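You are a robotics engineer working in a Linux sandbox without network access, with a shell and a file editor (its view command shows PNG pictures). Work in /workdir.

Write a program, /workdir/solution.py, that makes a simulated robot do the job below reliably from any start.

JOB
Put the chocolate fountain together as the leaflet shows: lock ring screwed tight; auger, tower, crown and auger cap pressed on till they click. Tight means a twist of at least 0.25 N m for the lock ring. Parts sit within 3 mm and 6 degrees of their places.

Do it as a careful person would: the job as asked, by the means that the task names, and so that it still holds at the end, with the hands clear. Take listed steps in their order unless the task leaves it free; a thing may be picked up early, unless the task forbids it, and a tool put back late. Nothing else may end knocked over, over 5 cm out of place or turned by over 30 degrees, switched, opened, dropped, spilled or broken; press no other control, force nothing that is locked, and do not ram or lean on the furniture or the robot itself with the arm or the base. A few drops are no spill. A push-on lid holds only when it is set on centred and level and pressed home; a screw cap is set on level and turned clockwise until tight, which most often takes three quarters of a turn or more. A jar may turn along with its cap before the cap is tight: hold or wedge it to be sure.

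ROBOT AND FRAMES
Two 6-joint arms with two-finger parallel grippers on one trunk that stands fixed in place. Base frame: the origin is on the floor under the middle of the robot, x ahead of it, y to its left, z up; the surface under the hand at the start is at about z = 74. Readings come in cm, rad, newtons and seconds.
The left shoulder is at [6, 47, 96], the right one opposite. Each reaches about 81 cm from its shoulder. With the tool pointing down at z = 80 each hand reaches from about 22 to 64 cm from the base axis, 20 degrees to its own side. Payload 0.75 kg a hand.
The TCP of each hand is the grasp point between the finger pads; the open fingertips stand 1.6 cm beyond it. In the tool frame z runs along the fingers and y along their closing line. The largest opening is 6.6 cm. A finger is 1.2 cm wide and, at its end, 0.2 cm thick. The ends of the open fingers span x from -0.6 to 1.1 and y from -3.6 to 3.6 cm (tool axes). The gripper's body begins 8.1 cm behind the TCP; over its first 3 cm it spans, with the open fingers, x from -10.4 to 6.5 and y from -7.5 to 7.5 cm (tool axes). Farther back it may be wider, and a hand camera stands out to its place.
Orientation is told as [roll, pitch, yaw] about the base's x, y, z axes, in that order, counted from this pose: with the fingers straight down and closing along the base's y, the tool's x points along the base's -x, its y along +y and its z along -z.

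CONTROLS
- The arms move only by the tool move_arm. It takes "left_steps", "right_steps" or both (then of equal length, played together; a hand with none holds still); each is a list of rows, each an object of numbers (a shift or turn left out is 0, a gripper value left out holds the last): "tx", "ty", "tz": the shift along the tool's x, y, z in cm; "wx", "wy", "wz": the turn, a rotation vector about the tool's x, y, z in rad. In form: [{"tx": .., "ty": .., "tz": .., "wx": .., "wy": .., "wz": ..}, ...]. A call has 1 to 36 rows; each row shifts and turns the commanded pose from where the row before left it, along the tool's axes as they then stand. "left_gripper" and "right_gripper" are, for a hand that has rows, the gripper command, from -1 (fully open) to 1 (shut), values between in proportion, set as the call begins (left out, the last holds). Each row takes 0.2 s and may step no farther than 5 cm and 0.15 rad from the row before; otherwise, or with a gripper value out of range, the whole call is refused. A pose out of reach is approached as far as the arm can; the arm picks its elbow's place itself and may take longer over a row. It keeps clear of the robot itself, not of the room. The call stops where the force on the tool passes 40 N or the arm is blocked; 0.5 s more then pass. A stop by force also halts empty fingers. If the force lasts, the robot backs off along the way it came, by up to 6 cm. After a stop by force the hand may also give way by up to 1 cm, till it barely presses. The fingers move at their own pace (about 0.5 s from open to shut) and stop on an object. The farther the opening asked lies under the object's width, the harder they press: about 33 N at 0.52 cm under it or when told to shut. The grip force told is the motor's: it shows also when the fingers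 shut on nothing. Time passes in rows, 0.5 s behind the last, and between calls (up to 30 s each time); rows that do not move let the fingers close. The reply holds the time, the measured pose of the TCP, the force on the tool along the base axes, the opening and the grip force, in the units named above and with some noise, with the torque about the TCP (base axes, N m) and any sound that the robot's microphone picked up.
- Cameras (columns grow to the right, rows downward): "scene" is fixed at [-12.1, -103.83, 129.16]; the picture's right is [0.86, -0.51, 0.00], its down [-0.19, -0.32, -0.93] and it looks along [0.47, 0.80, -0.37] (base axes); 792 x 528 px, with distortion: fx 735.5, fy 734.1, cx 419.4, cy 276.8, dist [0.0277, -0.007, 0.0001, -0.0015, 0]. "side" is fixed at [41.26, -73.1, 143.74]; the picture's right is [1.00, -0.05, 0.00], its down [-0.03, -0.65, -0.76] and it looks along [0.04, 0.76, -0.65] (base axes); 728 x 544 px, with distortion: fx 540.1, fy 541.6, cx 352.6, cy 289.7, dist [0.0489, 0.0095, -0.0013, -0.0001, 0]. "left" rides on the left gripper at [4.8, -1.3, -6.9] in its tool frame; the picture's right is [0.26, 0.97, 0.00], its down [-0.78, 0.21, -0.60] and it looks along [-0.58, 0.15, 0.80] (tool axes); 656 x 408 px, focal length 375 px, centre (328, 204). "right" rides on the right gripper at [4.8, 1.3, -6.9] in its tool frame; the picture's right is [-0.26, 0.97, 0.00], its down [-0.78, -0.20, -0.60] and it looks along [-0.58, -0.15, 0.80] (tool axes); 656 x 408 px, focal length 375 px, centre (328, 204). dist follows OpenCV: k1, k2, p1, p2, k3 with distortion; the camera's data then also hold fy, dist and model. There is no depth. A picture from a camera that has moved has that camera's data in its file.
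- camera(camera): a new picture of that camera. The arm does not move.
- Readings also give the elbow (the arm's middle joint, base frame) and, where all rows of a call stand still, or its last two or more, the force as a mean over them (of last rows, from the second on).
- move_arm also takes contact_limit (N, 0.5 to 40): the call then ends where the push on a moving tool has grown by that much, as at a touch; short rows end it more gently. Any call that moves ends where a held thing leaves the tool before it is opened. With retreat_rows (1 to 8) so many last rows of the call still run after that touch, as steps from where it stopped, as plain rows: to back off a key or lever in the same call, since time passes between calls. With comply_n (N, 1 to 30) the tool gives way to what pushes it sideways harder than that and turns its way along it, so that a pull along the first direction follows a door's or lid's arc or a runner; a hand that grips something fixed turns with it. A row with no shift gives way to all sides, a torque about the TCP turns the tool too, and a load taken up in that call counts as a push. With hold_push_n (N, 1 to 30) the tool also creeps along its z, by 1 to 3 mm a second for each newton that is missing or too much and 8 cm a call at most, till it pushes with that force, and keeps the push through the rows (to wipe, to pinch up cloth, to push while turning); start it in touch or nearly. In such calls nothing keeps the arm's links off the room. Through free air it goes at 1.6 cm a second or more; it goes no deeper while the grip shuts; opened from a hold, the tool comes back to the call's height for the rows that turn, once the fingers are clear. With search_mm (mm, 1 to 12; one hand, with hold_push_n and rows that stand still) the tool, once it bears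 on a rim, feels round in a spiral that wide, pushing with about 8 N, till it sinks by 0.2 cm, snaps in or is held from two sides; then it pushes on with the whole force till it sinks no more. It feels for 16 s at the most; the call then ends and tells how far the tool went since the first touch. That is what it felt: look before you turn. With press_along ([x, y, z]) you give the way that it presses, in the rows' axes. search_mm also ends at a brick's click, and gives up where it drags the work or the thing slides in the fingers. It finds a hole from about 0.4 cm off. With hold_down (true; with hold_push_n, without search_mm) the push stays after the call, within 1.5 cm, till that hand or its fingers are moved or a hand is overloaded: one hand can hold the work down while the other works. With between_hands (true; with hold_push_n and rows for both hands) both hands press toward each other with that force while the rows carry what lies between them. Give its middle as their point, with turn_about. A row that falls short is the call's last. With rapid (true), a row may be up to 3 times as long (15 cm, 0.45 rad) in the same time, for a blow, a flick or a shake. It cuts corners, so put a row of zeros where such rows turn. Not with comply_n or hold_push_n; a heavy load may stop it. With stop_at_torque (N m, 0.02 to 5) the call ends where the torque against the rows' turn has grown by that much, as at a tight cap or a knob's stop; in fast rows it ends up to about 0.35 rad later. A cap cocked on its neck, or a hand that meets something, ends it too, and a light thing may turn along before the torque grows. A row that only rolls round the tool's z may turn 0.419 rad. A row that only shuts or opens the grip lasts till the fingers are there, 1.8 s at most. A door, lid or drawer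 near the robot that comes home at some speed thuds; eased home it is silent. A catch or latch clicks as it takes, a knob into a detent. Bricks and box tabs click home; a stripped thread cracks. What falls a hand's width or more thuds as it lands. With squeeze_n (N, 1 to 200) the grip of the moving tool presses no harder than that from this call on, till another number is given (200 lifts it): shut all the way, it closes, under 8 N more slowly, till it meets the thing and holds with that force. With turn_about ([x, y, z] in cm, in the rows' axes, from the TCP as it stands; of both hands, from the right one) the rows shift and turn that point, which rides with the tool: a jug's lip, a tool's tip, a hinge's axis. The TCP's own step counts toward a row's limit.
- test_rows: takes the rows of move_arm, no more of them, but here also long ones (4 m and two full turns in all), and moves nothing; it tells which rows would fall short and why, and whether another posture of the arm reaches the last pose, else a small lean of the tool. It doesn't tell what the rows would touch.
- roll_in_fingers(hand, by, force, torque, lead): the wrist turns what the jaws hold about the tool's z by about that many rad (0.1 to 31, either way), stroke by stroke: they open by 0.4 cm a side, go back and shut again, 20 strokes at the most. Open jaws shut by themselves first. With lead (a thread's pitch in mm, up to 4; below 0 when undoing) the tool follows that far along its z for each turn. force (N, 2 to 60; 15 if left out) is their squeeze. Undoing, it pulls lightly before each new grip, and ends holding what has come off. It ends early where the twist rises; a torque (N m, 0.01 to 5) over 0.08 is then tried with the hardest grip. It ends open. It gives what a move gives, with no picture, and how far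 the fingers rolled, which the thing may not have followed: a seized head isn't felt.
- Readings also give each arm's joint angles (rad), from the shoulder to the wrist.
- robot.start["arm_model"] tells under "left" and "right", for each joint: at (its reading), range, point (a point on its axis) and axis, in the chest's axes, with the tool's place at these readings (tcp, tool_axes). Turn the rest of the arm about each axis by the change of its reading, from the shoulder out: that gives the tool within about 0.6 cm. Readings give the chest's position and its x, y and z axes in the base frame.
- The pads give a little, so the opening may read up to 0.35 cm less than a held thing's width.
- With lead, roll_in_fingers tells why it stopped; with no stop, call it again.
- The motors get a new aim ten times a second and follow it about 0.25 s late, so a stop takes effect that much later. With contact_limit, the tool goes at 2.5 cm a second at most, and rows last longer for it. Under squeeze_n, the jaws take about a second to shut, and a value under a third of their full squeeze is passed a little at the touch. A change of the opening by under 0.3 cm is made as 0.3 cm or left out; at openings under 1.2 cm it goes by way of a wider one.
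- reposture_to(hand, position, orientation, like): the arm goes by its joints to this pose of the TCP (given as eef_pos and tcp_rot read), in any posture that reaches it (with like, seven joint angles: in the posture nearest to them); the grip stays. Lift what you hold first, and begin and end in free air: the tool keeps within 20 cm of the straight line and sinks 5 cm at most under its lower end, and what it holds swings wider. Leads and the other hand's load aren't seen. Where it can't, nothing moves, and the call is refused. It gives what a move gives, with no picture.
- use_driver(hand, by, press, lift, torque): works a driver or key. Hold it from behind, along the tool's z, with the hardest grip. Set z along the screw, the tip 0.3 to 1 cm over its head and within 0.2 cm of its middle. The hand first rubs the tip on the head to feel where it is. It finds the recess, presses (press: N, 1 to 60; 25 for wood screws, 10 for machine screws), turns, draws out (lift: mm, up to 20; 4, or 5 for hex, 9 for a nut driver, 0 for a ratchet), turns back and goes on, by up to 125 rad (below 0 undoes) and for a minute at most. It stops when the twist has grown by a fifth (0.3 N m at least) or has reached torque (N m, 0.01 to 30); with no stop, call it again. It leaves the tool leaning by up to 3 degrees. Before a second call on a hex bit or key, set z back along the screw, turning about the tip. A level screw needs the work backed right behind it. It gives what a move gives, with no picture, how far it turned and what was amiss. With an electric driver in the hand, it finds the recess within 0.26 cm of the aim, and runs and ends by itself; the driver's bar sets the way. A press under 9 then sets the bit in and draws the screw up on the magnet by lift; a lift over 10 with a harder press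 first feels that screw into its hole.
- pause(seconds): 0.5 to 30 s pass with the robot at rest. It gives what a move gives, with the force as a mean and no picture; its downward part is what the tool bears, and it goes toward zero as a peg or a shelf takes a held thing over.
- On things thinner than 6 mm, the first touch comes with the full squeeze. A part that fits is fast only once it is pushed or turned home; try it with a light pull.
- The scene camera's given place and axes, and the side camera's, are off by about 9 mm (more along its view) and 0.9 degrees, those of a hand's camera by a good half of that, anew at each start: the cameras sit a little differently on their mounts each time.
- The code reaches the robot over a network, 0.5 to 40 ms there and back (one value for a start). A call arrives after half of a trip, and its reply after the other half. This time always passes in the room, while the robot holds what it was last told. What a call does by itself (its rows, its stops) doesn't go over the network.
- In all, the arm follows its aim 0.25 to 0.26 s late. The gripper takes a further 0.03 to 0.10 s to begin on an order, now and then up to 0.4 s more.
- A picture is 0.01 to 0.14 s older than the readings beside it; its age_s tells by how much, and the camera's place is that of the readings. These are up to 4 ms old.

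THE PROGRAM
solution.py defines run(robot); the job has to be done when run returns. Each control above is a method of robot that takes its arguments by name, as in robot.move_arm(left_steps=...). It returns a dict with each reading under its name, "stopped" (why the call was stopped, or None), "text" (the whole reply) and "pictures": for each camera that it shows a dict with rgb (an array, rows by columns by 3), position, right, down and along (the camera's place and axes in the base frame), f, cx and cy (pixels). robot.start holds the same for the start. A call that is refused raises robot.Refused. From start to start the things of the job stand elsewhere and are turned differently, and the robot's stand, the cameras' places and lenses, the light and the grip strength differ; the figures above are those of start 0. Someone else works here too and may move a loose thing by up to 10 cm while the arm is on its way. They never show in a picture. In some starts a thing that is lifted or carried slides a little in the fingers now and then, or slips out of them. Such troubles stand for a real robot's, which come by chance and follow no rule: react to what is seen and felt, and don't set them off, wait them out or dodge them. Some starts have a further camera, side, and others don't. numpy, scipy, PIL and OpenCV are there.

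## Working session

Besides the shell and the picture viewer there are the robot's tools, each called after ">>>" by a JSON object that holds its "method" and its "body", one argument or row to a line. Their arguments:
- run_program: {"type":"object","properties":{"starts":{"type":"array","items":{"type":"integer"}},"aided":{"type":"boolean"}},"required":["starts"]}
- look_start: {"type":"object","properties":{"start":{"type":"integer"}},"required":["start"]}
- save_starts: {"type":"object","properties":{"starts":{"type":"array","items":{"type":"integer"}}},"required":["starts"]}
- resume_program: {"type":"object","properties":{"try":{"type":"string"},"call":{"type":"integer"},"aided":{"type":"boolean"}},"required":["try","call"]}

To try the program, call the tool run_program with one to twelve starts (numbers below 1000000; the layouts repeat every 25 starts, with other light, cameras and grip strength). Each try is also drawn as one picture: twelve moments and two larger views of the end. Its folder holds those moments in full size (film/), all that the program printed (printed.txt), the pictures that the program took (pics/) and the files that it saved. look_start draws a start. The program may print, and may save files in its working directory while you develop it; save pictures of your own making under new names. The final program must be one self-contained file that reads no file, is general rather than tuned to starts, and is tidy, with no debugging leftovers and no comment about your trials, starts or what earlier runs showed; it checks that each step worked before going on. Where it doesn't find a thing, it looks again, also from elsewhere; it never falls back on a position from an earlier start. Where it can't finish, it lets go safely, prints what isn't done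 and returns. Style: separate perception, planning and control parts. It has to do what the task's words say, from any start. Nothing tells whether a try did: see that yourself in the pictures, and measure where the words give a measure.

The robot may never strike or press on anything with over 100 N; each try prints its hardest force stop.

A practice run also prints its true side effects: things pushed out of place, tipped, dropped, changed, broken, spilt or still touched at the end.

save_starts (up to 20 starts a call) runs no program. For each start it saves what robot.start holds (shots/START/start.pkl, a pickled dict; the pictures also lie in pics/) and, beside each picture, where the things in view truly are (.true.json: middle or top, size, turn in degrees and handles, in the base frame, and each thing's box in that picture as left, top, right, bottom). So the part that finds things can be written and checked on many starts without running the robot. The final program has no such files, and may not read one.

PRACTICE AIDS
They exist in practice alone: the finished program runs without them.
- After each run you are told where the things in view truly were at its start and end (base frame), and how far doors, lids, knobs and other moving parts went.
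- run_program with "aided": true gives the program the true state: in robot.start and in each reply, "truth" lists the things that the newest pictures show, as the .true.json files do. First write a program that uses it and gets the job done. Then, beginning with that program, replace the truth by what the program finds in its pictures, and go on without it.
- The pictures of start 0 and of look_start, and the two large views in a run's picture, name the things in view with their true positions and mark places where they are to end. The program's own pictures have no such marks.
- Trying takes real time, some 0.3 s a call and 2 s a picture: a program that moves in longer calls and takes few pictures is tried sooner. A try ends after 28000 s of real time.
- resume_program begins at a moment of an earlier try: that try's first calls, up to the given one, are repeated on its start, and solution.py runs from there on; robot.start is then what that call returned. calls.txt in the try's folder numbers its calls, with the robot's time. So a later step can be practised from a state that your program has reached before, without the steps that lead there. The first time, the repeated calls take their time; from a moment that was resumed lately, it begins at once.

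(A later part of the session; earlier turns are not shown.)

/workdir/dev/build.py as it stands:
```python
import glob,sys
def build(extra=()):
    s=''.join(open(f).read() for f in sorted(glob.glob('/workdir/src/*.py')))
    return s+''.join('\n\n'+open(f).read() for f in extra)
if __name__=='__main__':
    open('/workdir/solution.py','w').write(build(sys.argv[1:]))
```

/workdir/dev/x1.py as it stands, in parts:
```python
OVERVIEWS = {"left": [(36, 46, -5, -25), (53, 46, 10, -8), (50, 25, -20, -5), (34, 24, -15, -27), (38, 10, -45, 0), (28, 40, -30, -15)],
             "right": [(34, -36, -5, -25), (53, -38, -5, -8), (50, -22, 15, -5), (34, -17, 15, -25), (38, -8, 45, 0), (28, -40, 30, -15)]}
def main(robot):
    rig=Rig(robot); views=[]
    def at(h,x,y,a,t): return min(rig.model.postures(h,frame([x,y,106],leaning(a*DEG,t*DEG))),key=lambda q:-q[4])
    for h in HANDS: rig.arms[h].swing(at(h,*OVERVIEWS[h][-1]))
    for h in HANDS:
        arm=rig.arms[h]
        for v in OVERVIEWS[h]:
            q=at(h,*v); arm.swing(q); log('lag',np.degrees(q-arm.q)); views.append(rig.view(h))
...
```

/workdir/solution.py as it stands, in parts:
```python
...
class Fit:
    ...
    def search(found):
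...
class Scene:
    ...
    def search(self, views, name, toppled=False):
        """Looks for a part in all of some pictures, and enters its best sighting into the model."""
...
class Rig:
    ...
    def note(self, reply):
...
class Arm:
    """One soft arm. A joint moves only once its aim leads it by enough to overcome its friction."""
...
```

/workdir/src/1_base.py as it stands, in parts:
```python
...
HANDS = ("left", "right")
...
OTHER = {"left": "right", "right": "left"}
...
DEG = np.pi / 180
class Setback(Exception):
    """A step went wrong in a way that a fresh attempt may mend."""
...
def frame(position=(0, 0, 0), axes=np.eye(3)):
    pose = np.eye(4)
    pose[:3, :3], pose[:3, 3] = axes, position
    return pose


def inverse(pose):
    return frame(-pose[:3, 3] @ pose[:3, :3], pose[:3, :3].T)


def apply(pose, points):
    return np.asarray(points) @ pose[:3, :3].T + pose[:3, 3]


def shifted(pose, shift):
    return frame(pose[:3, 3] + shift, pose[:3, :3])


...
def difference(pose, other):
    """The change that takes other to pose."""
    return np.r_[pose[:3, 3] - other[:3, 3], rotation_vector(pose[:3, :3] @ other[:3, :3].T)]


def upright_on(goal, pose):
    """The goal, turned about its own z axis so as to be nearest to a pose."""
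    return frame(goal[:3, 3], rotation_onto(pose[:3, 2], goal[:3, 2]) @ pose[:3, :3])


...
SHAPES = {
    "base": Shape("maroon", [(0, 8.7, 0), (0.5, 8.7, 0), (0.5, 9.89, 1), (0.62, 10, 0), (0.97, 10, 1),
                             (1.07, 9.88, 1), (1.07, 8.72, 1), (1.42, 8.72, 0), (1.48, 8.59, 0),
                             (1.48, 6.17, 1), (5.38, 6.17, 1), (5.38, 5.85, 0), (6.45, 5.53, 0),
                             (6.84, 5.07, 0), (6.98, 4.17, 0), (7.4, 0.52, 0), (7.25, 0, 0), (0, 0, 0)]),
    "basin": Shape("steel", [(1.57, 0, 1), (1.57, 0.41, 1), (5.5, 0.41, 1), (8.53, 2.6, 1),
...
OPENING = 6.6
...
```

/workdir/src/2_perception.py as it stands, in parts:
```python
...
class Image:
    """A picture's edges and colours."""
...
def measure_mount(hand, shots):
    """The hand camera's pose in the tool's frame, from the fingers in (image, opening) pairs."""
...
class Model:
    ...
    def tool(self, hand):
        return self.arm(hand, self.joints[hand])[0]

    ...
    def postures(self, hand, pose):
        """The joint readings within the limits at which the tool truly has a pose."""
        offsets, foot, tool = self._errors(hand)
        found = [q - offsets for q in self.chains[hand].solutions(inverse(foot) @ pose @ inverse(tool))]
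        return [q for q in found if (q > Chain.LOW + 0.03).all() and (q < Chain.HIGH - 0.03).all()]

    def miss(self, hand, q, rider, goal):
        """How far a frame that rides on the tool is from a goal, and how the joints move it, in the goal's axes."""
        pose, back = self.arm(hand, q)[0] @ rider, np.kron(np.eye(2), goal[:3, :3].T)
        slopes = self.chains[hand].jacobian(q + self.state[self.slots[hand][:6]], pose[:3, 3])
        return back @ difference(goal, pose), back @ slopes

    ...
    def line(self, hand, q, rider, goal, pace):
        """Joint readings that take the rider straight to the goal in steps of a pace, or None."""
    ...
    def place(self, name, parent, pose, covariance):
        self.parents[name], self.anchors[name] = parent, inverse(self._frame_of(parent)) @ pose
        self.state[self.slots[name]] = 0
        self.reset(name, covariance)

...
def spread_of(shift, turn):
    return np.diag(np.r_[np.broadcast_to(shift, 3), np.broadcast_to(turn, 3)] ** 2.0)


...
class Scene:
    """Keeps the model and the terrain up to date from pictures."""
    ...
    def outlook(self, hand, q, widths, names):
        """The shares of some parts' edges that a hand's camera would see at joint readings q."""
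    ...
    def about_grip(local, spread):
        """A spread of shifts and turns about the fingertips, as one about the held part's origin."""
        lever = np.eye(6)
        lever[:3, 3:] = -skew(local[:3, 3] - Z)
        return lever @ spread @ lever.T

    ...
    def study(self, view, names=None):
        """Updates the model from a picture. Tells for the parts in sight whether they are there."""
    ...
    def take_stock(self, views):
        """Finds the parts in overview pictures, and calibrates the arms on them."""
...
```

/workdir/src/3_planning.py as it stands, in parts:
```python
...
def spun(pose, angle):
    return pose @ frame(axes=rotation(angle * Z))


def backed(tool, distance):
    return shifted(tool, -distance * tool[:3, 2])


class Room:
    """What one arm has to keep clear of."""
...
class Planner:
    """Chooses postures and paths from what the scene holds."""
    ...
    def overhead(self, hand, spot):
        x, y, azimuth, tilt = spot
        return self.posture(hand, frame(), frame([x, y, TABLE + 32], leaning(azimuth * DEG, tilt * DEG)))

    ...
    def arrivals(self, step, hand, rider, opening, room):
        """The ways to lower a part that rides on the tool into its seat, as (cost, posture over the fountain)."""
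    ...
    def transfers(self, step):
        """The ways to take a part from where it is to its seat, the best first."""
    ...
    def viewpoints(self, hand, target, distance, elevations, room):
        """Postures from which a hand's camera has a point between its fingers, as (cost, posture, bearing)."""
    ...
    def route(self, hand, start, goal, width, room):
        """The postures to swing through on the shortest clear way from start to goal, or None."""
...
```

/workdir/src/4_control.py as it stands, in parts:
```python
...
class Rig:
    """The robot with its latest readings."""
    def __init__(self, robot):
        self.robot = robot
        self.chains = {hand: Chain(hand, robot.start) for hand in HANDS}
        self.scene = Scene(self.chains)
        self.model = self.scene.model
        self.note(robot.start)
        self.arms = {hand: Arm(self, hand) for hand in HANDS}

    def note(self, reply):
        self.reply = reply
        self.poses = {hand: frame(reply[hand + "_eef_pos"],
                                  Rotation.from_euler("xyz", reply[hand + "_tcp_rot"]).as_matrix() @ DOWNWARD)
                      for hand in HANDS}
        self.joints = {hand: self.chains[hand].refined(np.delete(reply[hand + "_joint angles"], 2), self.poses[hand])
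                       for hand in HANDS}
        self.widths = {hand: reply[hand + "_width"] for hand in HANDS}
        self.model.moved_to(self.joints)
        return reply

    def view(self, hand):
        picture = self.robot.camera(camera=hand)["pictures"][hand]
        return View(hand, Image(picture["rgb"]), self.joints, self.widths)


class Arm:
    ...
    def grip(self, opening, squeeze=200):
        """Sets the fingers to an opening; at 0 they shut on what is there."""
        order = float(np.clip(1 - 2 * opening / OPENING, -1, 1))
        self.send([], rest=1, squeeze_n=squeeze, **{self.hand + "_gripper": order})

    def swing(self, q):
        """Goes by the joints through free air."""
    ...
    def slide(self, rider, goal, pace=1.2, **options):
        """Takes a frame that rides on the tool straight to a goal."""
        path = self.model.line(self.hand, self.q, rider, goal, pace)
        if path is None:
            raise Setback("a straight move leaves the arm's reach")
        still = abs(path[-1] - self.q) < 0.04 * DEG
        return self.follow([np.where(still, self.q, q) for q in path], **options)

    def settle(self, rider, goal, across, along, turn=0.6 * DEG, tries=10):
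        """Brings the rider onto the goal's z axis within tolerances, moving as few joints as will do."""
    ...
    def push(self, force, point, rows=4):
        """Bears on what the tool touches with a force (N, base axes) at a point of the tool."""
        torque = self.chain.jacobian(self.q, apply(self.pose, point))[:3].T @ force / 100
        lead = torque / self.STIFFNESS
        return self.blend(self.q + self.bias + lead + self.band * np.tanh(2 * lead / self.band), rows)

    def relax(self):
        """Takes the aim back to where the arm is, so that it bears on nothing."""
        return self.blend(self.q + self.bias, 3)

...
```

```bash
cd /workdir; cat > src/5_job.py <<'EOF'


# ======================================================================================
# The job
# ======================================================================================

class Job:
    """Works through the leaflet."""

    HOVER = 0.35

    def __init__(self, robot):
        self.rig = Rig(robot)
        self.scene, self.model, self.arms = self.rig.scene, self.rig.model, self.rig.arms
        self.planner = Planner(self.scene)
        for hand in HANDS:
            image = Image(robot.start["pictures"][hand]["rgb"])
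            self.model.mounts[hand], _ = measure_mount(hand, [(image, self.rig.widths[hand])])

    # ---------------------------------------------------------------- looking and moving

    def look(self, hand, names=None):
        self.view = self.rig.view(hand)
        return self.scene.study(self.view, names)

    def room(self, hand, **options):
        return Room(self.scene, hand, [self.arms[OTHER[hand]].q], **options)

    def travel(self, hand, goal):
        arm = self.arms[hand]
        if abs(goal - arm.q).max() < 2 * DEG:
            return
        path = self.planner.route(hand, arm.q, goal, arm.width, self.room(hand))
        if path is None:
            raise Setback(f"the {hand} arm has no clear way")
        for q in path:
            if not arm.swing(q):
                raise Setback(f"the {hand} arm was stopped on its way")

    def go_home(self, hand):
        self.travel(hand, self.planner.overhead(hand, HOME[hand]))

    def survey(self):
        views = []
        for hand in HANDS:
            self.arms[hand].swing(self.planner.overhead(hand, HOME[hand]))
        for hand in HANDS:
            for spot in OVERVIEWS[hand] + [HOME[hand]]:
                self.arms[hand].swing(self.planner.overhead(hand, spot))
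                views.append(self.rig.view(hand))
        self.scene.take_stock(views)

    def watch(self, hand, target, names, postures, unlike=None):
        """Takes a hand to where its camera best sees some parts, clear of the other arm's postures."""
        self.arms[hand].grip(OPENING)
        room = Room(self.scene, hand, postures)
        options = []
        for cost, q, bearing in self.planner.viewpoints(hand, target, 22, (14, 26, 38), room):
            if unlike is not None:
                cost += 2 * np.cos(bearing - unlike) ** 2
            options.append((cost, q, bearing))
        options = [(cost - 3 * np.sqrt(self.scene.outlook(hand, q, self.rig.widths, names)).sum(), q, bearing)
                   for cost, q, bearing in sorted(options, key=lambda option: option[0])[:40]]
        for _, q, bearing in sorted(options, key=lambda option: option[0])[:6]:
            if self.planner.route(hand, self.arms[hand].q, q, OPENING, self.room(hand)):
                self.travel(hand, q)
                return bearing
        raise Setback("there is no place to watch from")

    # ---------------------------------------------------------------- taking a part

    def take(self, step):
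        name, model = step.name, self.model
        ways = self.planner.transfers(step)
        if not ways:
            raise Setback(f"the {name} is out of reach")
        way = ways[0]
        arm, rider = self.arms[way.hand], inverse(way.hold.tool(way.tilt))
        self.go_home(OTHER[way.hand])
        arm.grip(way.hold.opening)
        self.travel(way.hand, way.approach)
        for gap in (2.5, 0):
            if not self.look(way.hand).get(name):
                raise Setback(f"the {name} is not where it was")
            goal = spun(model.pose(name), way.spin)
            arm.slide(rider, shifted(goal, -gap * (goal @ inverse(rider))[:3, 2]))
        self.look(way.hand, [name])
        arm.settle(rider, spun(model.pose(name), way.spin), 0.12, 0.1, 1.2 * DEG, 4)
        arm.grip(0, step.squeeze)
        if abs(arm.width - way.hold.width) > 0.6:
            raise Setback(f"the fingers have missed the {name}")
        local = inverse(arm.pose) @ model.pose(name)
        model.place(name, way.hand, arm.pose @ local,
                    Scene.about_grip(local, spread_of((0.15, 0.1, 0.15), (0.03, 0.05, 0.03))))
        arm.slide(frame(), shifted(arm.pose, Z * LIFT))
        self.look(way.hand, [name])
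        return way

    # ---------------------------------------------------------------- putting it on

    def level(self, name, host, height):
        """The pose that a part has at a height on another part's axis."""
        return upright_on(self.model.pose(host) @ frame(Z * height), self.model.pose(name))

    def height(self, name, host):
        return (inverse(self.model.pose(host)) @ self.model.pose(name))[2, 3]

    def check(self, step, hand):
        """Looks at the part and the fountain with both cameras."""
        names = [step.name, "base", *(name for name, parent in self.model.parents.items() if parent == "base")]
        return [self.look(eye, names) for eye in (hand, OTHER[hand])]

    def bring(self, step, way):
        name, model, hand = step.name, self.model, way.hand
        arm = self.arms[hand]
        room = Room(self.scene, hand)
        _, arrival = min(self.planner.arrivals(step, hand, model.local(name), way.hold.opening, room),
                         key=lambda item: item[0], default=(np.inf, way.arrival))
        self.travel(hand, arrival)
        descent = model.line(hand, arm.q, model.local(name), self.level(name, step.host, step.seat), 4)
        host, height, _ = step.gates[-1]
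        target = apply(model.pose(host), Z * (height + 1))
        bearing = self.watch(OTHER[hand], target, [name, host], [arm.q] + descent)
        self.check(step, hand)
        arm.slide(model.local(name), self.level(name, "base", self.planner.top(name) + 0.8))
        self.check(step, hand)
        self.watch(OTHER[hand], target, [name, host], [arm.q] + descent, bearing)
        self.check(step, hand)
        arm.settle(model.local(name), self.level(name, "base", self.planner.top(name) + 0.8), 0.1, 0.4)

    def thread(self, step, hand, host, height, play):
        """Takes the part through a tight spot."""
        name, model, arm = step.name, self.model, self.arms[hand]
        for attempt in range(5):
            arm.slide(model.local(name), self.level(name, host, height + self.HOVER), pace=0.8)
            for _ in range(2):
                self.check(step, hand)
                arm.settle(model.local(name), self.level(name, host, height + self.HOVER), 0.4 * play, 0.15)
            arm.slide(model.local(name), self.level(name, host, height - 0.8), pace=0.3, free=False)
            self.check(step, hand)
            if self.height(name, host) < height - 0.3:
                return
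        raise Setback(f"the {name} does not go on")

    def press(self, step, hand):
        arm, clicks = self.arms[hand], self.rig.clicks
        point = apply(self.model.local(step.name), Z * SHAPES[step.name].height / 2)
        for force in (6, 11, 16, 21, 26, 31):
            if not arm.push(-Z * force, point) or self.rig.clicks > clicks:
                break
        arm.relax()

    def screw(self, step, way):
        pass

    def let_go(self, step, way):
        name, model, arm = step.name, self.model, self.arms[way.hand]
        pose = model.pose(name)
        arm.grip(way.hold.opening)
        model.place(name, "base", pose, spread_of((0.06, 0.06, 0.2), 0.015))
        arm.slide(frame(), backed(arm.pose, STANDOFF))

    def mount(self, step):
        way = self.take(step)
        self.bring(step, way)
        for gate in step.gates:
            self.thread(step, way.hand, *gate)
        arm = self.arms[way.hand]
        arm.slide(self.model.local(step.name), self.level(step.name, step.host, step.seat - 0.2), pace=0.5, free=False)
        if step.finish == "click":
            self.press(step, way.hand)
        if step.finish == "screw":
            self.screw(step, way)
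        self.check(step, way.hand)
        self.let_go(step, way)
        self.check(step, way.hand)

    def run(self):
        self.survey()
        for step in STEPS:
            self.mount(step)


def run(robot):
    Job(robot).run()
EOF
python - <<'EOF'
s=open('/workdir/src/4_control.py').read()
s=s.replace('''        self.model = self.scene.model
''','''        self.model, self.clicks = self.scene.model, 0
''').replace('''        self.reply = reply
''','''        self.reply = reply
        self.clicks += "click" in reply.get("text", "")
''')
s=s.replace('''        order = float(np.clip(1 - 2 * opening / OPENING, -1, 1))
''','''        if opening and abs(opening - self.width) < 0.1:
            return
        order = float(np.clip(1 - 2 * opening / OPENING, -1, 1))
''')
open('/workdir/src/4_control.py','w').write(s)
EOF
cat > dev/rec.py <<'EOF'
import pickle,time,traceback,os
np.set_printoptions(linewidth=220,suppress=True,precision=2,floatmode='fixed')
LOG=[]; OUT=open('log.txt','w') if 'OFFLINE' not in globals() else sys.stdout; NOW={}
def log(*a,**k): print(*a,file=OUT,**k); OUT.flush()
def fmt(v,n=2): return '('+' '.join('%.*f'%(n,x) for x in v)+')'
class Recorder:
    def __init__(s,robot): s.robot=robot; s.start=robot.start; s.Refused=robot.Refused; s.n=0; s.pics=0; LOG.append(('start',{},s.strip(robot.start)))
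    def strip(s,r): return {k:({c:{a:b for a,b in p.items() if a!='rgb'} for c,p in v.items()} if k=='pictures' else v) for k,v in r.items()}
    def __getattr__(s,name):
        f=getattr(s.robot,name)
        def g(**kw):
            try: r=f(**kw)
            except s.Refused as e: LOG.append((name,kw,str(e))); log('REFUSED',name,e); raise
            s.n+=1; LOG.append((name,kw,s.strip(r)))
            if name=='camera':
                log(f'  #{s.n} P{s.pics}',kw['camera'][0],end=' '); s.pics+=1
                if 'truth' in r: NOW['truth']=r['truth']
            else:
                h=kw.get('hand') or ('left' if 'left_steps' in kw else 'right')
                extra=[l for l in r['text'].split('\n') if l.strip() and not l.startswith(('t:','left_','right_','chest','left joints','right joints'))]
                log(f"  #{s.n} t={r['t']} {name[:4]} {h[0]}{len(kw.get(h+'_steps',[]))}",fmt(r[h+'_eef_pos']),'F'+fmt(r[h+'_contact_force'],0),'T%.2f'%r[h+'_wrist_torque'][2],'w',r[h+'_width'],r[h+'_finger_force'],*extra)
            return r
        return g
TN={'fountain base':'base','fountain basin':'basin','fountain tower':'tower','fountain crown':'crown','auger block':'block'}
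def true_rel(name):
    T={TN.get(t['name'],t['name']):t for t in NOW.get('truth',[])}
    if name in T and 'base' in T:
        c=np.array(T[name]['centre'])-T['base']['centre']+[0,0,5-SHAPES[name].height/2]
        return f" TRUE{fmt(c,1)} tilt {T[name]['tilt']} yaw {T[name]['yaw']} baseyaw {T['base']['yaw']}"
    return ''
def rel(job,name):
    m=job.model; p,b=m.pose(name),m.pose('base')
    return f"{name} mid{fmt(apply(p,SHAPES[name].middle)-b[:3,3]-SHAPES[name].middle)} foot{fmt((p[:3,3]-b[:3,3])[:2])} lean{fmt(np.degrees(p[:2,2]),1)}"+true_rel(name)
def wrap(cls,name,before=None,after=None):
    f=getattr(cls,name)
    def g(s,*a,**k):
        if before: before(s,*a,**k)
        r=f(s,*a,**k)
        if after: after(s,r,*a,**k)
        return r
    setattr(cls,name,g)
Scene.report=lambda s,v,n,f: log(f'{n}:{f.quality:.2f}/{f.count}',end=' ')
wrap(Scene,'study',after=lambda s,r,*a,**k: log('NOT '+str([n for n in r if not r[n]]) if not all(r.values()) else ''))
wrap(Model,'absorb',after=lambda s,r,*a,**k: r and log('(disturbed)',end=' '))
for _n in ('take','bring','thread','press','screw','let_go','mount','watch','survey'):
    if hasattr(Job,_n): wrap(Job,_n,before=lambda s,*a,_n=_n,**k: log('==',_n,*[x.name if isinstance(x,Step) else x for x in a if isinstance(x,(Step,str,float))]))
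wrap(Job,'check',after=lambda s,r,step,hand: log('    >',rel(s,step.name)))
wrap(Job,'take',after=lambda s,w,step: log('    took',w.hand,'tilt %.0f cost %.1f'%(np.degrees(w.tilt),w.cost),'local',fmt(difference(s.model.local(step.name),inverse(w.hold.tool(w.tilt)))*[1,1,1,57,57,57])))
wrap(Arm,'learn',before=lambda s,miss,heading: log('      miss',fmt(np.degrees(miss)),fmt(heading,0)) if NOW.get('v') else None)
def _settled(s,r,rider,goal,*a,**k):
    e=s.model.miss(s.hand,s.q,rider,upright_on(goal,s.pose@rider))[0]; log('    settled',r,fmt(e[:3]),fmt(np.degrees(e[3:5]),1),'q',fmt(np.degrees(s.q),0))
wrap(Arm,'settle',after=_settled)
def recorded(main):
    def run(robot):
        t=time.process_time()
        try: main(Recorder(robot))
        except Exception: log(traceback.format_exc()); print(traceback.format_exc()[-600:])
        log('cpu',time.process_time()-t)
        if 'OFFLINE' not in globals(): pickle.dump(LOG,open('log.pkl','wb'))
    return run
EOF
cat > dev/x2.py <<'EOF'
NOW['v']=True
STEPS[3:]=[]
run=recorded(run)
EOF
cd dev; python build.py rec.py x2.py
```

```text
(no output)
```

>>> {"method": "run_program", "body": {
  "starts": [0],
  "aided": true
}}

```text
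start 0: the program ran to its end; ended at 93 s after 93 calls; force stops 0; side effects: cf seal is still touched; picture: runs/010_start0/film.png
truly, at the start (base frame, cm): fountain base middle [46.5, 5.0, 79.0], turned -90.0 degrees; fountain basin middle [39.7, 26.5, 76.0], turned -85.0 degrees; sealing ring middle [65.2, 22.1, 74.4], turned 129.0 degrees; large tier middle [36.8, -15.9, 75.8], turned 98.0 degrees; medium tier middle [52.9, -12.1, 75.5], turned -83.0 degrees; small tier middle [33.9, -33.1, 75.3], turned -45.0 degrees; lock ring middle [47.6, 48.0, 74.7], turned -170.0 degrees; auger middle [61.3, 36.9, 82.8], turned 74.0 degrees; fountain tower middle [46.5, -34.2, 76.2], turned -166.0 degrees; fountain crown middle [65.4, -32.5, 75.3], turned -178.0 degrees; auger cap middle [53.7, 20.4, 74.9], turned 37.0 degrees; auger block middle [61.3, 36.9, 74.9], turned -106.0 degrees
truly, at the end (base frame, cm): fountain base middle [46.5, 5.0, 79.0], turned -90.0 degrees; fountain basin middle [46.5, 4.9, 82.2], turned -102.0 degrees; sealing ring middle [65.2, 21.9, 74.4], turned 131.0 degrees; large tier middle [36.8, -15.9, 75.8], turned 98.0 degrees; medium tier middle [52.9, -12.1, 75.5], turned -83.0 degrees; small tier middle [33.9, -33.1, 75.3], turned -45.0 degrees; lock ring middle [47.6, 48.0, 74.7], turned -170.0 degrees; auger middle [61.3, 36.9, 82.8], turned 74.0 degrees; fountain tower middle [46.5, -34.2, 76.2], turned -166.0 degrees; fountain crown middle [65.4, -32.5, 75.3], turned -178.0 degrees; auger cap middle [53.7, 20.4, 74.9], turned 37.0 degrees; auger block middle [61.3, 36.9, 74.9], turned -106.0 degrees; fountain leaflet middle [73.8, -5.9, 87.3], turned -85.0 degrees; basket slat middle [43.5, -45.7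, 76.4], turned 0.0 degrees; basket slat middle [43.5, -48.9, 76.4], turned 0.0 degrees; basket slat middle [43.5, -52.1, 76.4], turned 0.0 degrees
r(robot))
         ~~~~^^^^^^^^^^^^^^^^^
  File "solution.py", line 1637, in run
    Job(robot).run()
    ~~~~~~~~~~~~~~^^
  File "solution.py", line 1633, in run
    self.mount(step)
    ~~~~~~~~~~^^^^^^
  File "solution.py", line 1677, in g
    r=f(s,*a,**k)
  File "solution.py", line 1616, in mount
    way = self.take(step)
  File "solution.py", line 1677, in g
    r=f(s,*a,**k)
  File "solution.py", line 1677, in g
    r=f(s,*a,**k)
  File "solution.py", line 1543, in take
    raise Setback(f"the fingers have missed the {name}")
<run_path>.Setback: the fingers have missed the sealing ring
```

```bash
cd /workdir/runs/010_start0; sed -n '/== mount basin/,/Traceback/p' log.txt | cut -c1-190; tail -2 log.txt
```

```text
== mount basin
== take basin
  #35 t=46.6 repo r0 (28.55 -39.69 105.96) F(0 -1 2) T-0.07 w 6.61 0.1
      miss (0.33 0.17 0.17 -0.18 -0.15 0.16) (0 0 0 0 -1 -0)
  #36 t=47.5 move l1 (27.94 40.04 106.13) F(4 -2 1) T0.00 w 2.12 0.0
  #37 t=49.6 repo l0 (40.93 35.26 84.27) F(1 -2 2) T-0.06 w 2.12 0.0
      miss (-0.05 -0.06 -0.16 0.18 -0.20 -0.47) (-1 1 1 1 -1 1)
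  #38 P16 l basin:0.86/136 lock ring:0.88/141 auger:0.88/86 
  #39 t=51.0 move l3 (41.69 34.98 80.73) F(-4 1 2) T0.06 w 2.12 0.1
      miss (-0.04 -0.38 0.14 -0.06 0.10 -0.06) (0 1 0 1 -1 -1)
  #40 P17 l basin:0.93/151 lock ring:0.86/81 auger:0.91/45 
  #41 t=52.2 move l2 (42.61 35.02 78.70) F(-5 1 2) T-0.03 w 2.12 0.0
      miss (0.40 0.07 0.60 -0.16 -0.13 0.59) (-1 1 -1 -1 -1 1)
  #42 P18 l basin:0.97/150 
  #43 t=53.1 move l1 (42.29 35.05 78.36) F(3 -2 -1) T0.01 w 2.12 0.1
      miss (0.32 -0.19 0.07 -0.41 0.29 0.64) (1 0 1 0 -1 0)
  #44 t=54.0 move l1 (41.98 35.04 78.29) F(-0 0 -0) T0.06 w 2.12 0.1
      miss (0.02 -0.02 -0.03 -0.05 -0.38 0.09) (0 0 0 1 1 0)
  #45 t=54.7 move l1 (42.02 35.02 78.30) F(-3 1 1) T-0.01 w 2.12 0.0
      miss (-0.04 0.02 -0.03 0.12 -0.29 -0.03) (0 0 0 0 -1 0)
  #46 t=55.5 move l1 (42.05 35.06 78.31) F(-3 1 0) T-0.07 w 2.12 0.0
      miss (0.02 0.03 -0.04 0.19 -0.25 0.03) (0 0 0 0 -1 0)
    settled False (0.14 -0.07 0.07) (0.3 -0.2) q (18 21 122 2 27 4)
  #47 t=56.4 move l1 (42.15 35.06 78.35) F(0 0 -0) T0.05 w 0.22 33.3
  #48 t=57.9 move l5 (41.86 35.17 83.08) F(-0 1 -7) T0.03 w 0.23 33.2
      miss (0.02 -0.12 -0.42 0.48 0.07 -0.17) (0 -1 -1 1 1 -1)
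  #49 P19 l basin:0.88/127 
    took left tilt 10 cost 0.0 local (0.04 0.06 0.04 -3.50 -0.26 -14.29)
== bring basin
  #50 t=59.9 repo l0 (52.29 11.81 99.44) F(-7 6 -3) T-0.05 w 0.23 33.2
      miss (-0.28 -0.14 -0.37 0.26 -0.12 0.17) (1 1 -1 0 0 0)
  #51 t=61.4 repo l0 (51.01 12.11 91.39) F(-10 7 -3) T-0.06 w 0.23 33.1
      miss (-0.29 -0.13 0.15 0.06 0.06 0.08) (-0 1 -1 1 1 1)
== watch right
  #52 t=64.1 repo r0 (35.84 -8.42 93.40) F(2 1 2) T0.08 w 6.61 0.1
      miss (0.16 -0.31 0.01 -0.30 -0.22 -0.17) (1 1 1 1 -1 1)
  #53 P20 l basin:0.84/129 
  #54 P21 r base:0.82/175 basin:0.84/324 
    > basin mid(-0.14 -0.24 12.83) foot(-0.12 -0.24) lean(-0.3 -0.3) TRUE(-0.1 -0.2 12.8) tilt 1 yaw -102.0 baseyaw -90.0
  #55 t=65.3 move l2 (51.02 12.32 89.13) F(-0 -0 1) T0.04 w 0.23 32.9
      miss (-0.19 0.03 -0.39 0.20 0.20 0.09) (-1 1 1 1 -1 -1)
  #56 P22 l base:0.86/29 basin:0.87/130 
  #57 P23 r base:0.88/108 basin:0.86/333 
    > basin mid(-0.20 -0.07 10.64) foot(-0.20 -0.06) lean(-0.0 -0.3) TRUE(-0.2 0.0 10.6) tilt 0 yaw -102.0 baseyaw -90.0
== watch right 0.909814767316915
  #58 t=68.3 repo r0 (53.89 -12.35 89.25) F(-13 -4 1) T-0.06 w 6.61 0.0
      miss (0.03 0.02 -0.24 0.49 0.30 0.09) (-1 1 -1 1 1 -1)
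  #59 P24 l base:0.97/30 basin:0.88/131 
  #60 P25 r base:0.86/130 basin:0.93/244 
    > basin mid(-0.16 -0.04 10.60) foot(-0.15 -0.03) lean(-0.1 -0.3) TRUE(-0.1 0.0 10.6) tilt 0 yaw -102.0 baseyaw -90.0
  #61 t=69.4 move l1 (51.11 12.34 89.00) F(2 -3 -1) T-0.06 w 0.23 32.7
      miss (-0.08 -0.04 -0.17 -0.04 0.39 -0.06) (-1 0 0 1 0 1)
  #62 t=70.2 move l1 (51.06 12.58 88.95) F(3 -1 -3) T-0.05 w 0.23 32.8
      miss (0.03 -0.40 0.18 0.20 -0.28 -0.06) (0 -1 0 -1 1 1)
  #63 t=70.9 move l1 (50.94 12.54 88.95) F(3 -1 -5) T-0.03 w 0.23 32.7
      miss (-0.01 -0.32 -0.12 -0.04 -0.08 -0.08) (0 -1 0 1 0 0)
  #64 t=71.6 move l1 (50.96 12.53 88.97) F(-2 -0 -5) T0.04 w 0.23 32.9
      miss (-0.00 -0.26 -0.06 0.01 -0.12 0.00) (0 -1 0 0 -1 0)
  #65 t=72.4 move l1 (51.11 12.41 89.10) F(8 -6 -4) T0.07 w 0.23 32.7
      miss (-0.00 -0.21 0.06 -0.03 0.28 -0.07) (0 -1 0 0 -1 0)
  #66 t=73.1 move l1 (51.14 12.40 89.47) F(8 -6 -3) T0.06 w 0.23 32.7
      miss (0.01 0.18 0.00 -0.10 0.31 0.17) (0 -1 0 -1 1 0)
  #67 t=73.8 move l1 (50.99 12.45 89.44) F(-9 6 -2) T0.06 w 0.23 33.7
      miss (-0.02 0.27 0.03 -0.07 -0.22 0.09) (0 1 0 0 1 0)
    settled True (0.07 0.04 -0.20) (0.1 -0.1) q (37 40 62 2 68 7)
== thread basin left base 8.72 0.12
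  #68 t=75.0 move l3 (51.13 12.45 87.59) F(-1 0 -0) T0.08 w 0.23 33.2
      miss (0.01 -0.07 0.24 0.06 -0.13 0.15) (0 1 1 -1 -1 0)
  #69 P26 l base:0.87/31 basin:0.89/126 
  #70 P27 r base:0.83/106 basin:0.83/268 
    > basin mid(0.05 -0.03 9.13) foot(0.05 -0.02) lean(-0.1 -0.1) TRUE(0.1 0.0 9.1) tilt 0 yaw -101.0 baseyaw -90.0
  #71 t=76.0 move l1 (51.12 12.44 87.54) F(-1 1 -3) T0.06 w 0.23 32.7
      miss (0.02 -0.04 -0.03 -0.05 0.05 0.16) (0 0 0 1 0 -1)
    settled True (0.02 -0.01 -0.01) (-0.1 0.1) q (37 41 63 2 66 6)
  #72 P28 l base:0.77/35 basin:0.89/125 
  #73 P29 r base:0.85/105 basin:0.81/268 
    > basin mid(-0.03 0.02 9.06) foot(-0.03 0.02) lean(-0.1 -0.1) TRUE(0.0 0.1 9.0) tilt 0 yaw -102.0 baseyaw -90.0
    settled True (0.04 -0.02 0.01) (-0.1 0.1) q (37 41 63 2 66 6)
  #74 t=77.7 move l4 (51.10 12.41 86.29) F(-1 0 1) T0.00 w 0.23 32.8
  #75 P30 l base:0.84/38 basin:0.93/112 
  #76 P31 r base:0.80/102 basin:0.86/265 
    > basin mid(-0.05 -0.00 7.83) foot(-0.05 0.00) lean(-0.1 -0.1) TRUE(0.0 0.0 7.8) tilt 0 yaw -102.0 baseyaw -90.0
  #77 t=79.4 move l4 (51.20 12.37 84.62) F(-2 0 2) T0.04 w 0.23 32.3
  #78 P32 l basin:0.92/110 (disturbed) 
  #79 P33 r base:0.79/77 basin:0.83/278 
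    > basin mid(0.03 -0.03 6.26) foot(0.03 -0.05) lean(0.1 0.6) TRUE(0.0 0.0 6.2) tilt 1 yaw -102.0 baseyaw -90.0
== let_go basin
  #80 t=80.6 move l1 (51.21 12.38 84.52) F(-3 1 2) T0.03 w 2.03 0.0
  #81 t=82.3 move l6 (50.36 12.94 90.75) F(0 -1 -4) T-0.08 w 2.03 0.0
      miss (-0.00 0.39 -0.12 -0.26 0.22 0.00) (-1 -1 -1 0 1 0)
  #82 P34 l base:0.80/40 basin:0.93/136 
  #83 P35 r base:0.67/94 basin:0.84/302 
    > basin mid(0.01 -0.05 6.21) foot(0.01 -0.05) lean(0.0 0.2) TRUE(0.0 -0.1 6.2) tilt 0 yaw -102.0 baseyaw -90.0
== mount sealing ring
== take sealing ring
  #84 t=85.2 repo r0 (28.49 -39.54 105.92) F(4 2 2) T0.07 w 6.61 0.2
      miss (-0.20 0.06 0.11 -0.01 -0.18 0.02) (-1 -1 1 -1 1 1)
  #85 t=86.1 move l1 (50.48 13.06 90.82) F(0 -1 -3) T-0.05 w 6.32 0.0
  #86 t=87.3 repo l0 (63.27 23.62 87.90) F(-6 3 1) T-0.05 w 6.32 0.0
      miss (0.84 0.22 0.38 -0.29 -0.07 0.23) (-1 1 -1 -1 -1 1)
  #87 t=88.2 repo l0 (62.89 23.30 81.36) F(0 0 1) T-0.03 w 6.32 0.0
      miss (0.36 0.17 -0.55 -0.20 0.60 -0.08) (0 1 1 -0 -1 1)
  #88 P36 l sealing ring:0.80/222 
  #89 t=89.5 move l3 (64.03 22.84 78.08) F(-9 4 2) T0.01 w 6.32 0.0
      miss (0.09 -0.01 -0.16 0.21 0.13 -0.34) (1 1 -1 -1 -1 -1)
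  #90 P37 l sealing ring:0.79/280 
  #91 t=90.6 move l2 (65.02 22.34 75.90) F(-12 5 4) T0.07 w 6.32 0.0
      miss (-0.11 -0.25 0.46 -0.00 -0.49 -0.44) (-1 1 -1 1 1 -1)
  #92 P38 l sealing ring:0.83/343 
    settled True (-0.01 0.06 0.05) (0.1 -0.3) q (23 58 56 -3 42 13)
  #93 t=93.4 move l1 (65.19 22.26 75.90) F(-4 2 2) T-0.09 w 3.46 3.5
Traceback (most recent call last):

cpu 26.566283045
```

```bash
cd /workdir/runs/010_start0; ls film | tail -4; python -c "
import cv2,glob,numpy as np
f=sorted(glob.glob('pics/*_[lr]*.png'))[2:]
ims=[cv2.imread(f[i])[::-1,::-1] for i in (19,29,33,36,38)]
l=sorted(glob.glob('film/*'))[-1]; e=cv2.imread(l); print(l,e.shape); ims.append(cv2.resize(e,(656,408)))
cv2.imwrite('/workdir/dev/v.png',np.vstack([np.hstack(ims[:2]),np.hstack(ims[2:4]),np.hstack(ims[4:])]))"
```

```text
08_75s.png
09_81s.png
10_93s.png
11_93s.png
film/11_93s.png (400, 640, 3)
```

View /workdir/dev/v.png

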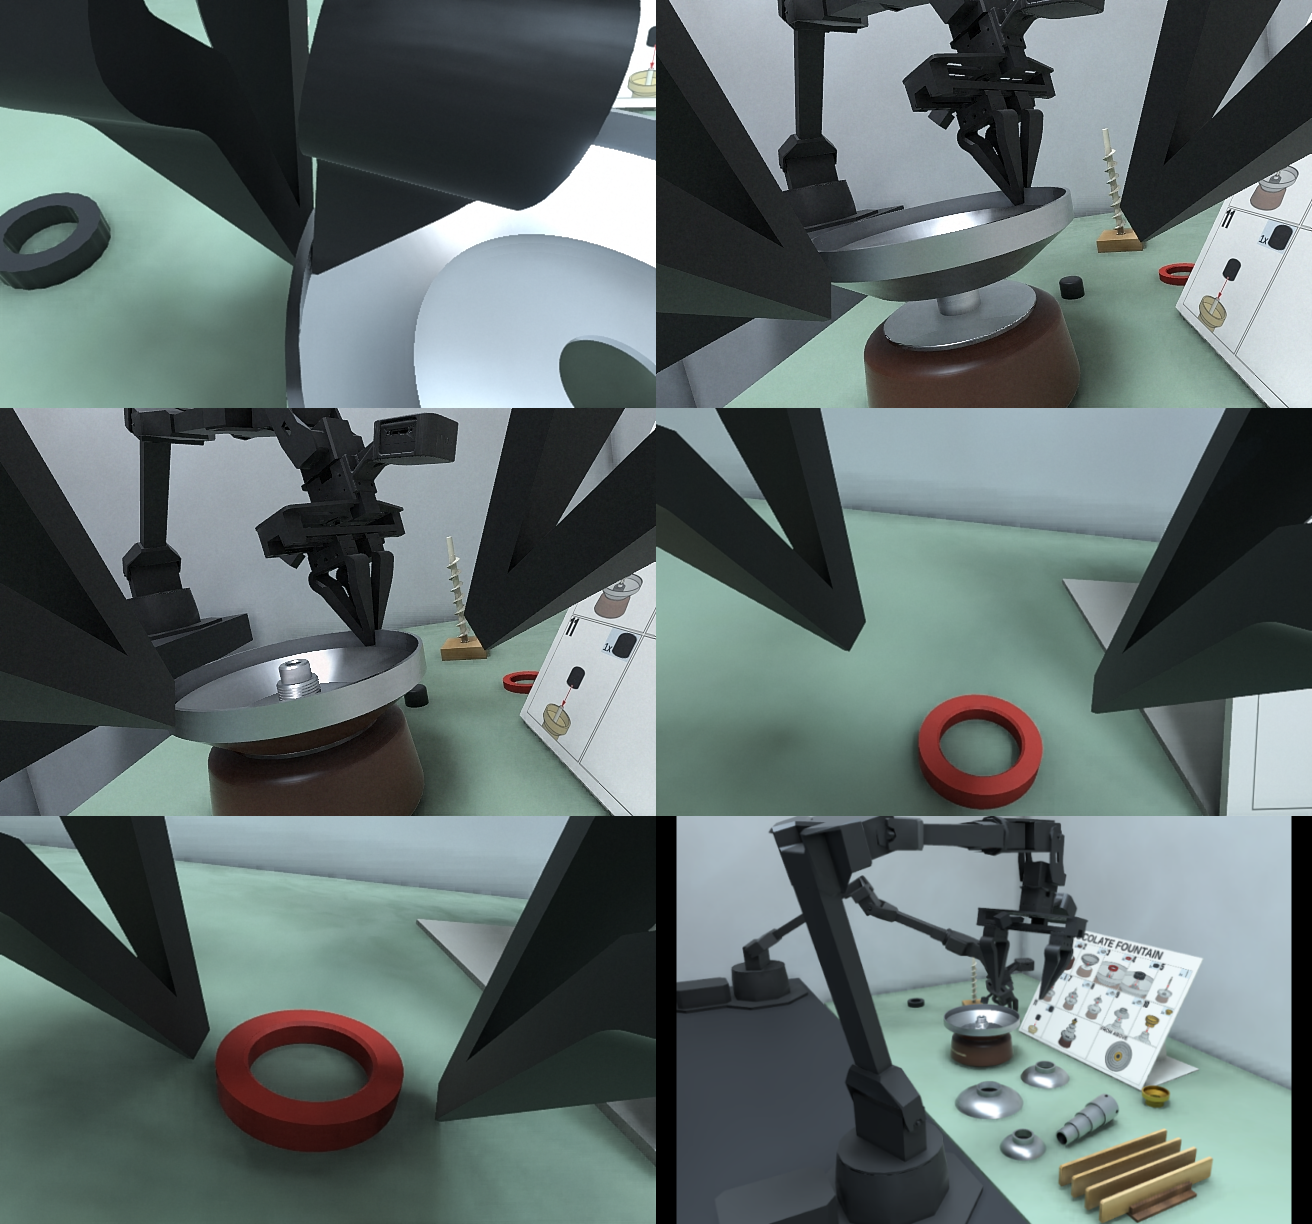

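```bash
cd /workdir; tail -5 runs/010_start0/calls.txt; cat >> dev/rec.py <<'EOF'
def snapshot(job,tag):
    m=job.model
    st=dict(model={k:getattr(m,k) for k in ('mounts','state','covariance','parents','anchors','joints')},heights=np.float16(job.scene.terrain.heights),doubtful=job.scene.doubtful,
        arms={h:{k:v for k,v in vars(a).items() if isinstance(v,(np.ndarray,float,int,bool,type(None)))} for h,a in job.arms.items()},
        reply={k:v for k,v in job.rig.reply.items() if k not in('pictures','truth')},start={k:v for k,v in LOG[0][2].items() if k not in('pictures','truth')},
        job={k:v for k,v in vars(job).items() if isinstance(v,(set,list,float,int))})
    f='state_%s.pkl'%tag.replace(' ','_')
    if 'OFFLINE' not in globals() and not os.path.exists(f): pickle.dump(st,open(f,'wb'))
wrap(Job,'mount',before=lambda s,step,*a: snapshot(s,step.name))
def restore(blob,first):
    import base64,zlib
    st=pickle.loads(zlib.decompress(base64.b64decode(blob)))
    def init(job,robot):
        robot.start=st['start']; LOG[0]=('start',{},st['start']); job.rig=Rig(robot); job.scene,job.model,job.arms=job.rig.scene,job.rig.model,job.rig.arms; job.planner=Planner(job.scene)
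        job.rig.note(st['reply']); vars(job.model).update(st['model']); job.scene.terrain.heights=st['heights'].astype(float); job.scene.doubtful=st['doubtful']; vars(job).update(st['job'])
        for h,a in job.arms.items(): vars(a).update(st['arms'][h])
        job.survey=once(job)
    def once(job):
        def f(): del job.survey
        return f
    Job.__init__=init; NOW['resume']=st; NOW['first']=first
    f=Job.mount; names=[s.name for s in STEPS]
    Job.mount=lambda s,step,*a: f(s,step,*a) if names.index(step.name)>=names.index(first) else True
EOF
cat > dev/resume.py <<'EOF'
import sys,pickle,base64,zlib,re
from build import build
run,name=sys.argv[1:3]; b=open(f'/workdir/runs/{run}/state_{name.replace(" ","_")}.pkl','rb').read(); t=pickle.loads(b)['reply']['t']
s=build(['/workdir/dev/rec.py']+sys.argv[3:])+f'\nrestore({base64.b64encode(zlib.compress(b))!r},{name!r})\n'
open('/workdir/solution.py','w').write(s)
print(t,[l for l in open(f'/workdir/runs/{run}/calls.txt') if abs(float(re.findall(r'[\d.]+(?= s)',l)[0])-t)<.6] if 0 else '')
for l in open(f'/workdir/runs/{run}/calls.txt'):
    m=re.search(r'(\d+\.\d+)',l)
    if m and abs(float(m.group(1))-t)<0.9: print(l.rstrip()[:100])
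EOF
cat > dev/x2.py <<'EOF'
STEPS[2:]=[]
_grip=Arm.grip
def grip(s,opening,squeeze=200):
    if squeeze==4:
        for w in (4.4,4.05,3.7):
            _grip(s,w); s.rig.view(s.hand)
        _grip(s,5.2); _grip(s,4.3)
    else: _grip(s,opening,squeeze)
Arm.grip=grip
run=recorded(run)
EOF
cd dev; python build.py rec.py x2.py
```

```text
89 89.5 s move_arm
90 89.5 s camera
91 90.6 s move_arm
92 90.6 s camera
93 93.4 s move_arm
```

>>> {"method": "run_program", "body": {
  "starts": [0],
  "aided": true
}}

```text
start 0: the program ran to its end; ended at 139 s after 154 calls; force stops 0; side effects: none; picture: runs/011_start0/film.png
truly, at the start (base frame, cm): fountain base middle [46.5, 5.0, 79.0], turned -90.0 degrees; fountain basin middle [39.7, 26.5, 76.0], turned -85.0 degrees; sealing ring middle [65.2, 22.1, 74.4], turned 129.0 degrees; large tier middle [36.8, -15.9, 75.8], turned 98.0 degrees; medium tier middle [52.9, -12.1, 75.5], turned -83.0 degrees; small tier middle [33.9, -33.1, 75.3], turned -45.0 degrees; lock ring middle [47.6, 48.0, 74.7], turned -170.0 degrees; auger middle [61.3, 36.9, 82.8], turned 74.0 degrees; fountain tower middle [46.5, -34.2, 76.2], turned -166.0 degrees; fountain crown middle [65.4, -32.5, 75.3], turned -178.0 degrees; auger cap middle [53.7, 20.4, 74.9], turned 37.0 degrees; auger block middle [61.3, 36.9, 74.9], turned -106.0 degrees
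truly, at the end (base frame, cm): fountain base middle [46.5, 5.0, 79.0], turned -90.0 degrees; fountain basin middle [46.4, 5.0, 82.2], turned -101.0 degrees; sealing ring middle [68.0, 19.3, 74.4], turned -155.0 degrees; large tier middle [36.8, -15.9, 75.8], turned 98.0 degrees; medium tier middle [52.9, -12.1, 75.5], turned -83.0 degrees; small tier middle [33.9, -33.1, 75.3], turned -45.0 degrees; lock ring middle [47.6, 48.0, 74.7], turned -170.0 degrees; auger middle [61.3, 36.9, 82.8], turned 74.0 degrees; fountain tower middle [46.5, -34.2, 76.2], turned -166.0 degrees; fountain crown middle [65.4, -32.5, 75.3], turned -178.0 degrees; auger cap middle [53.7, 20.4, 74.9], turned 37.0 degrees; fountain leaflet middle [73.8, -5.9, 87.3], turned -85.0 degrees; auger block middle [61.3, 36.9, 74.9], turned -106.0 degrees
```

```bash
cd /workdir/runs/011_start0; sed -n '/== mount seal/,$p' log.txt | cut -c1-170 | head -48; cat > /workdir/dev/pics.py <<'EOF'
import cv2,glob,numpy as np,sys,os
run=sys.argv[1]; cols=int(sys.argv[2]); sc=float(sys.argv[3])
f=[x for x in sorted(glob.glob(f'/workdir/runs/{run}/pics/*.png'),key=lambda f:int(os.path.basename(f).split('_')[0])) if not os.path.basename(x).startswith('000')]
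ims=[]
for i in sys.argv[4:]:
    im=cv2.resize(cv2.imread(f[int(i)])[::-1,::-1],None,fx=sc,fy=sc,interpolation=cv2.INTER_AREA); cv2.putText(im,i,(5,20),0,.6,(0,255,255),2); ims.append(im)
while len(ims)%cols: ims.append(ims[0]*0)
cv2.imwrite('/workdir/dev/v.png',np.vstack([np.hstack(ims[i:i+cols]) for i in range(0,len(ims),cols)]))
EOF
python /workdir/dev/pics.py 011_start0 2 0.8 39 40 41 42
```

```text
== mount sealing ring
== take sealing ring
  #92 t=92.7 repo r0 (28.56 -39.54 106.02) F(4 2 2) T0.10 w 6.61 0.1
  #93 t=94.2 move l1 (50.52 12.64 90.81) F(5 -5 -2) T-0.05 w 6.34 0.0
  #94 t=95.4 repo l0 (63.01 23.50 87.78) F(1 -0 3) T-0.04 w 6.34 0.0
  #95 t=96.3 repo l0 (62.73 22.90 81.51) F(1 0 2) T0.00 w 6.34 0.0
  #96 P36 l sealing ring:0.79/219 
  #97 t=97.5 move l3 (63.82 22.49 78.24) F(-9 3 3) T0.03 w 6.34 0.1
  #98 P37 l sealing ring:0.81/276 
  #99 t=98.8 move l3 (64.88 22.26 75.93) F(-12 4 4) T0.06 w 6.34 0.0
  #100 P38 l sealing ring:0.82/337 
  #101 t=99.7 move l1 (65.08 22.27 75.99) F(6 -2 -1) T0.01 w 6.34 0.0
  #102 t=100.4 move l1 (64.93 22.40 75.90) F(-4 2 -1) T-0.07 w 6.34 0.0
    settled True (0.08 0.04 0.07) (0.2 -0.2) q (23 58 57 -4 41 13)
  #103 t=101.5 move l1 (65.05 22.44 75.91) F(0 0 -0) T0.00 w 4.21 0.9
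  #104 P39 l   #105 t=102.6 move l1 (65.07 22.51 75.91) F(4 -0 -1) T-0.06 w 3.98 1.4
  #106 P40 l   #107 t=103.6 move l1 (65.04 22.46 75.91) F(3 -0 -0) T0.03 w 3.56 3.0
  #108 P41 l   #109 t=104.6 move l1 (65.09 22.53 75.92) F(4 -1 -1) T-0.03 w 5.17 0.0
  #110 t=105.5 move l1 (65.08 22.50 75.92) F(2 -1 -1) T0.01 w 4.28 0.6
  #111 t=107.1 move l5 (65.15 22.37 80.91) F(1 0 -4) T0.03 w 4.28 0.2
  #112 P42 l sealing ring:0.96/283 
    took left tilt 24 cost 0.5 local (-0.17 0.04 0.31 -4.81 -1.91 -12.59)
== bring sealing ring
  #113 t=108.3 repo l0 (67.29 21.49 88.39) F(2 -1 -3) T0.03 w 4.28 0.7
  #114 t=109.4 repo l0 (45.67 4.89 89.56) F(7 -7 -2) T0.04 w 4.27 0.0 heard: thud
== watch right
  #115 t=111.8 repo r0 (49.04 -12.10 93.34) F(-8 -5 1) T0.03 w 6.61 0.0
  #116 P43 l base:0.64/67 basin:0.90/224 sealing ring:0.11/278 NOT ['sealing ring']
  #117 P44 r base:0.73/77 basin:0.92/284 sealing ring:0.32/105 NOT ['sealing ring']
    > sealing ring mid(-0.57 -0.40 13.20) foot(-0.57 -0.39) lean(0.2 -0.0) TRUE(21.5 14.3 0.0) tilt 180 yaw -155.0 baseyaw -90.0
  #118 t=113.2 move l2 (46.22 5.51 86.97) F(-0 -0 2) T0.01 w 4.27 0.2
  #119 P45 l base:0.78/51 basin:0.78/284 sealing ring:0.12/286 NOT ['sealing ring']
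  #120 P46 r base:0.71/51 basin:0.89/271 sealing ring:0.27/81 NOT ['sealing ring']
    > sealing ring mid(-0.03 0.08 10.68) foot(-0.03 0.09) lean(0.5 -0.5) TRUE(21.5 14.3 0.0) tilt 180 yaw -155.0 baseyaw -90.0
== watch right 1.6980517001417192
  #121 t=115.7 repo r0 (42.71 -17.37 96.57) F(8 5 1) T0.02 w 6.61 0.0
  #122 t=118.9 repo r0 (28.33 -2.00 89.16) F(1 0 3) T-0.03 w 6.61 0.0
  #123 P47 l base:0.80/51 basin:0.81/289 sealing ring:0.11/286 NOT ['sealing ring']
  #124 P48 r base:0.87/70 basin:0.87/272 sealing ring:0.56/48 (disturbed) 
    > sealing ring mid(0.41 -0.47 10.97) foot(0.43 -0.48) lean(-1.8 1.8) TRUE(21.5 14.3 0.0) tilt 180 yaw -155.0 baseyaw -90.0
  #125 t=120.0 move l1 (45.95 5.76 87.30) F(-7 6 0) T-0.02 w 4.27 0.0
  #126 t=120.7 move l1 (45.81 5.92 87.06) F(4 -2 1) T0.00 w 4.27 0.0
    settled True (0.02 -0.01 -0.04) (-0.2 -0.0) q (45 36 74 4 50 -7)
== thread sealing ring left base 8.72 0.14
  #127 t=121.8 move l3 (45.76 6.06 84.90) F(1 -1 3) T-0.01 w 4.27 0.1
  #128 P49 l base:0.85/78 basin:0.73/224 sealing ring:0.28/223 NOT ['sealing ring']
  #129 P50 r base:0.92/36 basin:0.87/268 sealing ring:0.31/42 NOT ['sealing ring']
    > sealing ring mid(-0.04 0.15 8.87) foot(-0.04 0.16) lean(0.2 -0.6) TRUE(21.5 14.3 0.0) tilt 180 yaw -155.0 baseyaw -90.0
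```

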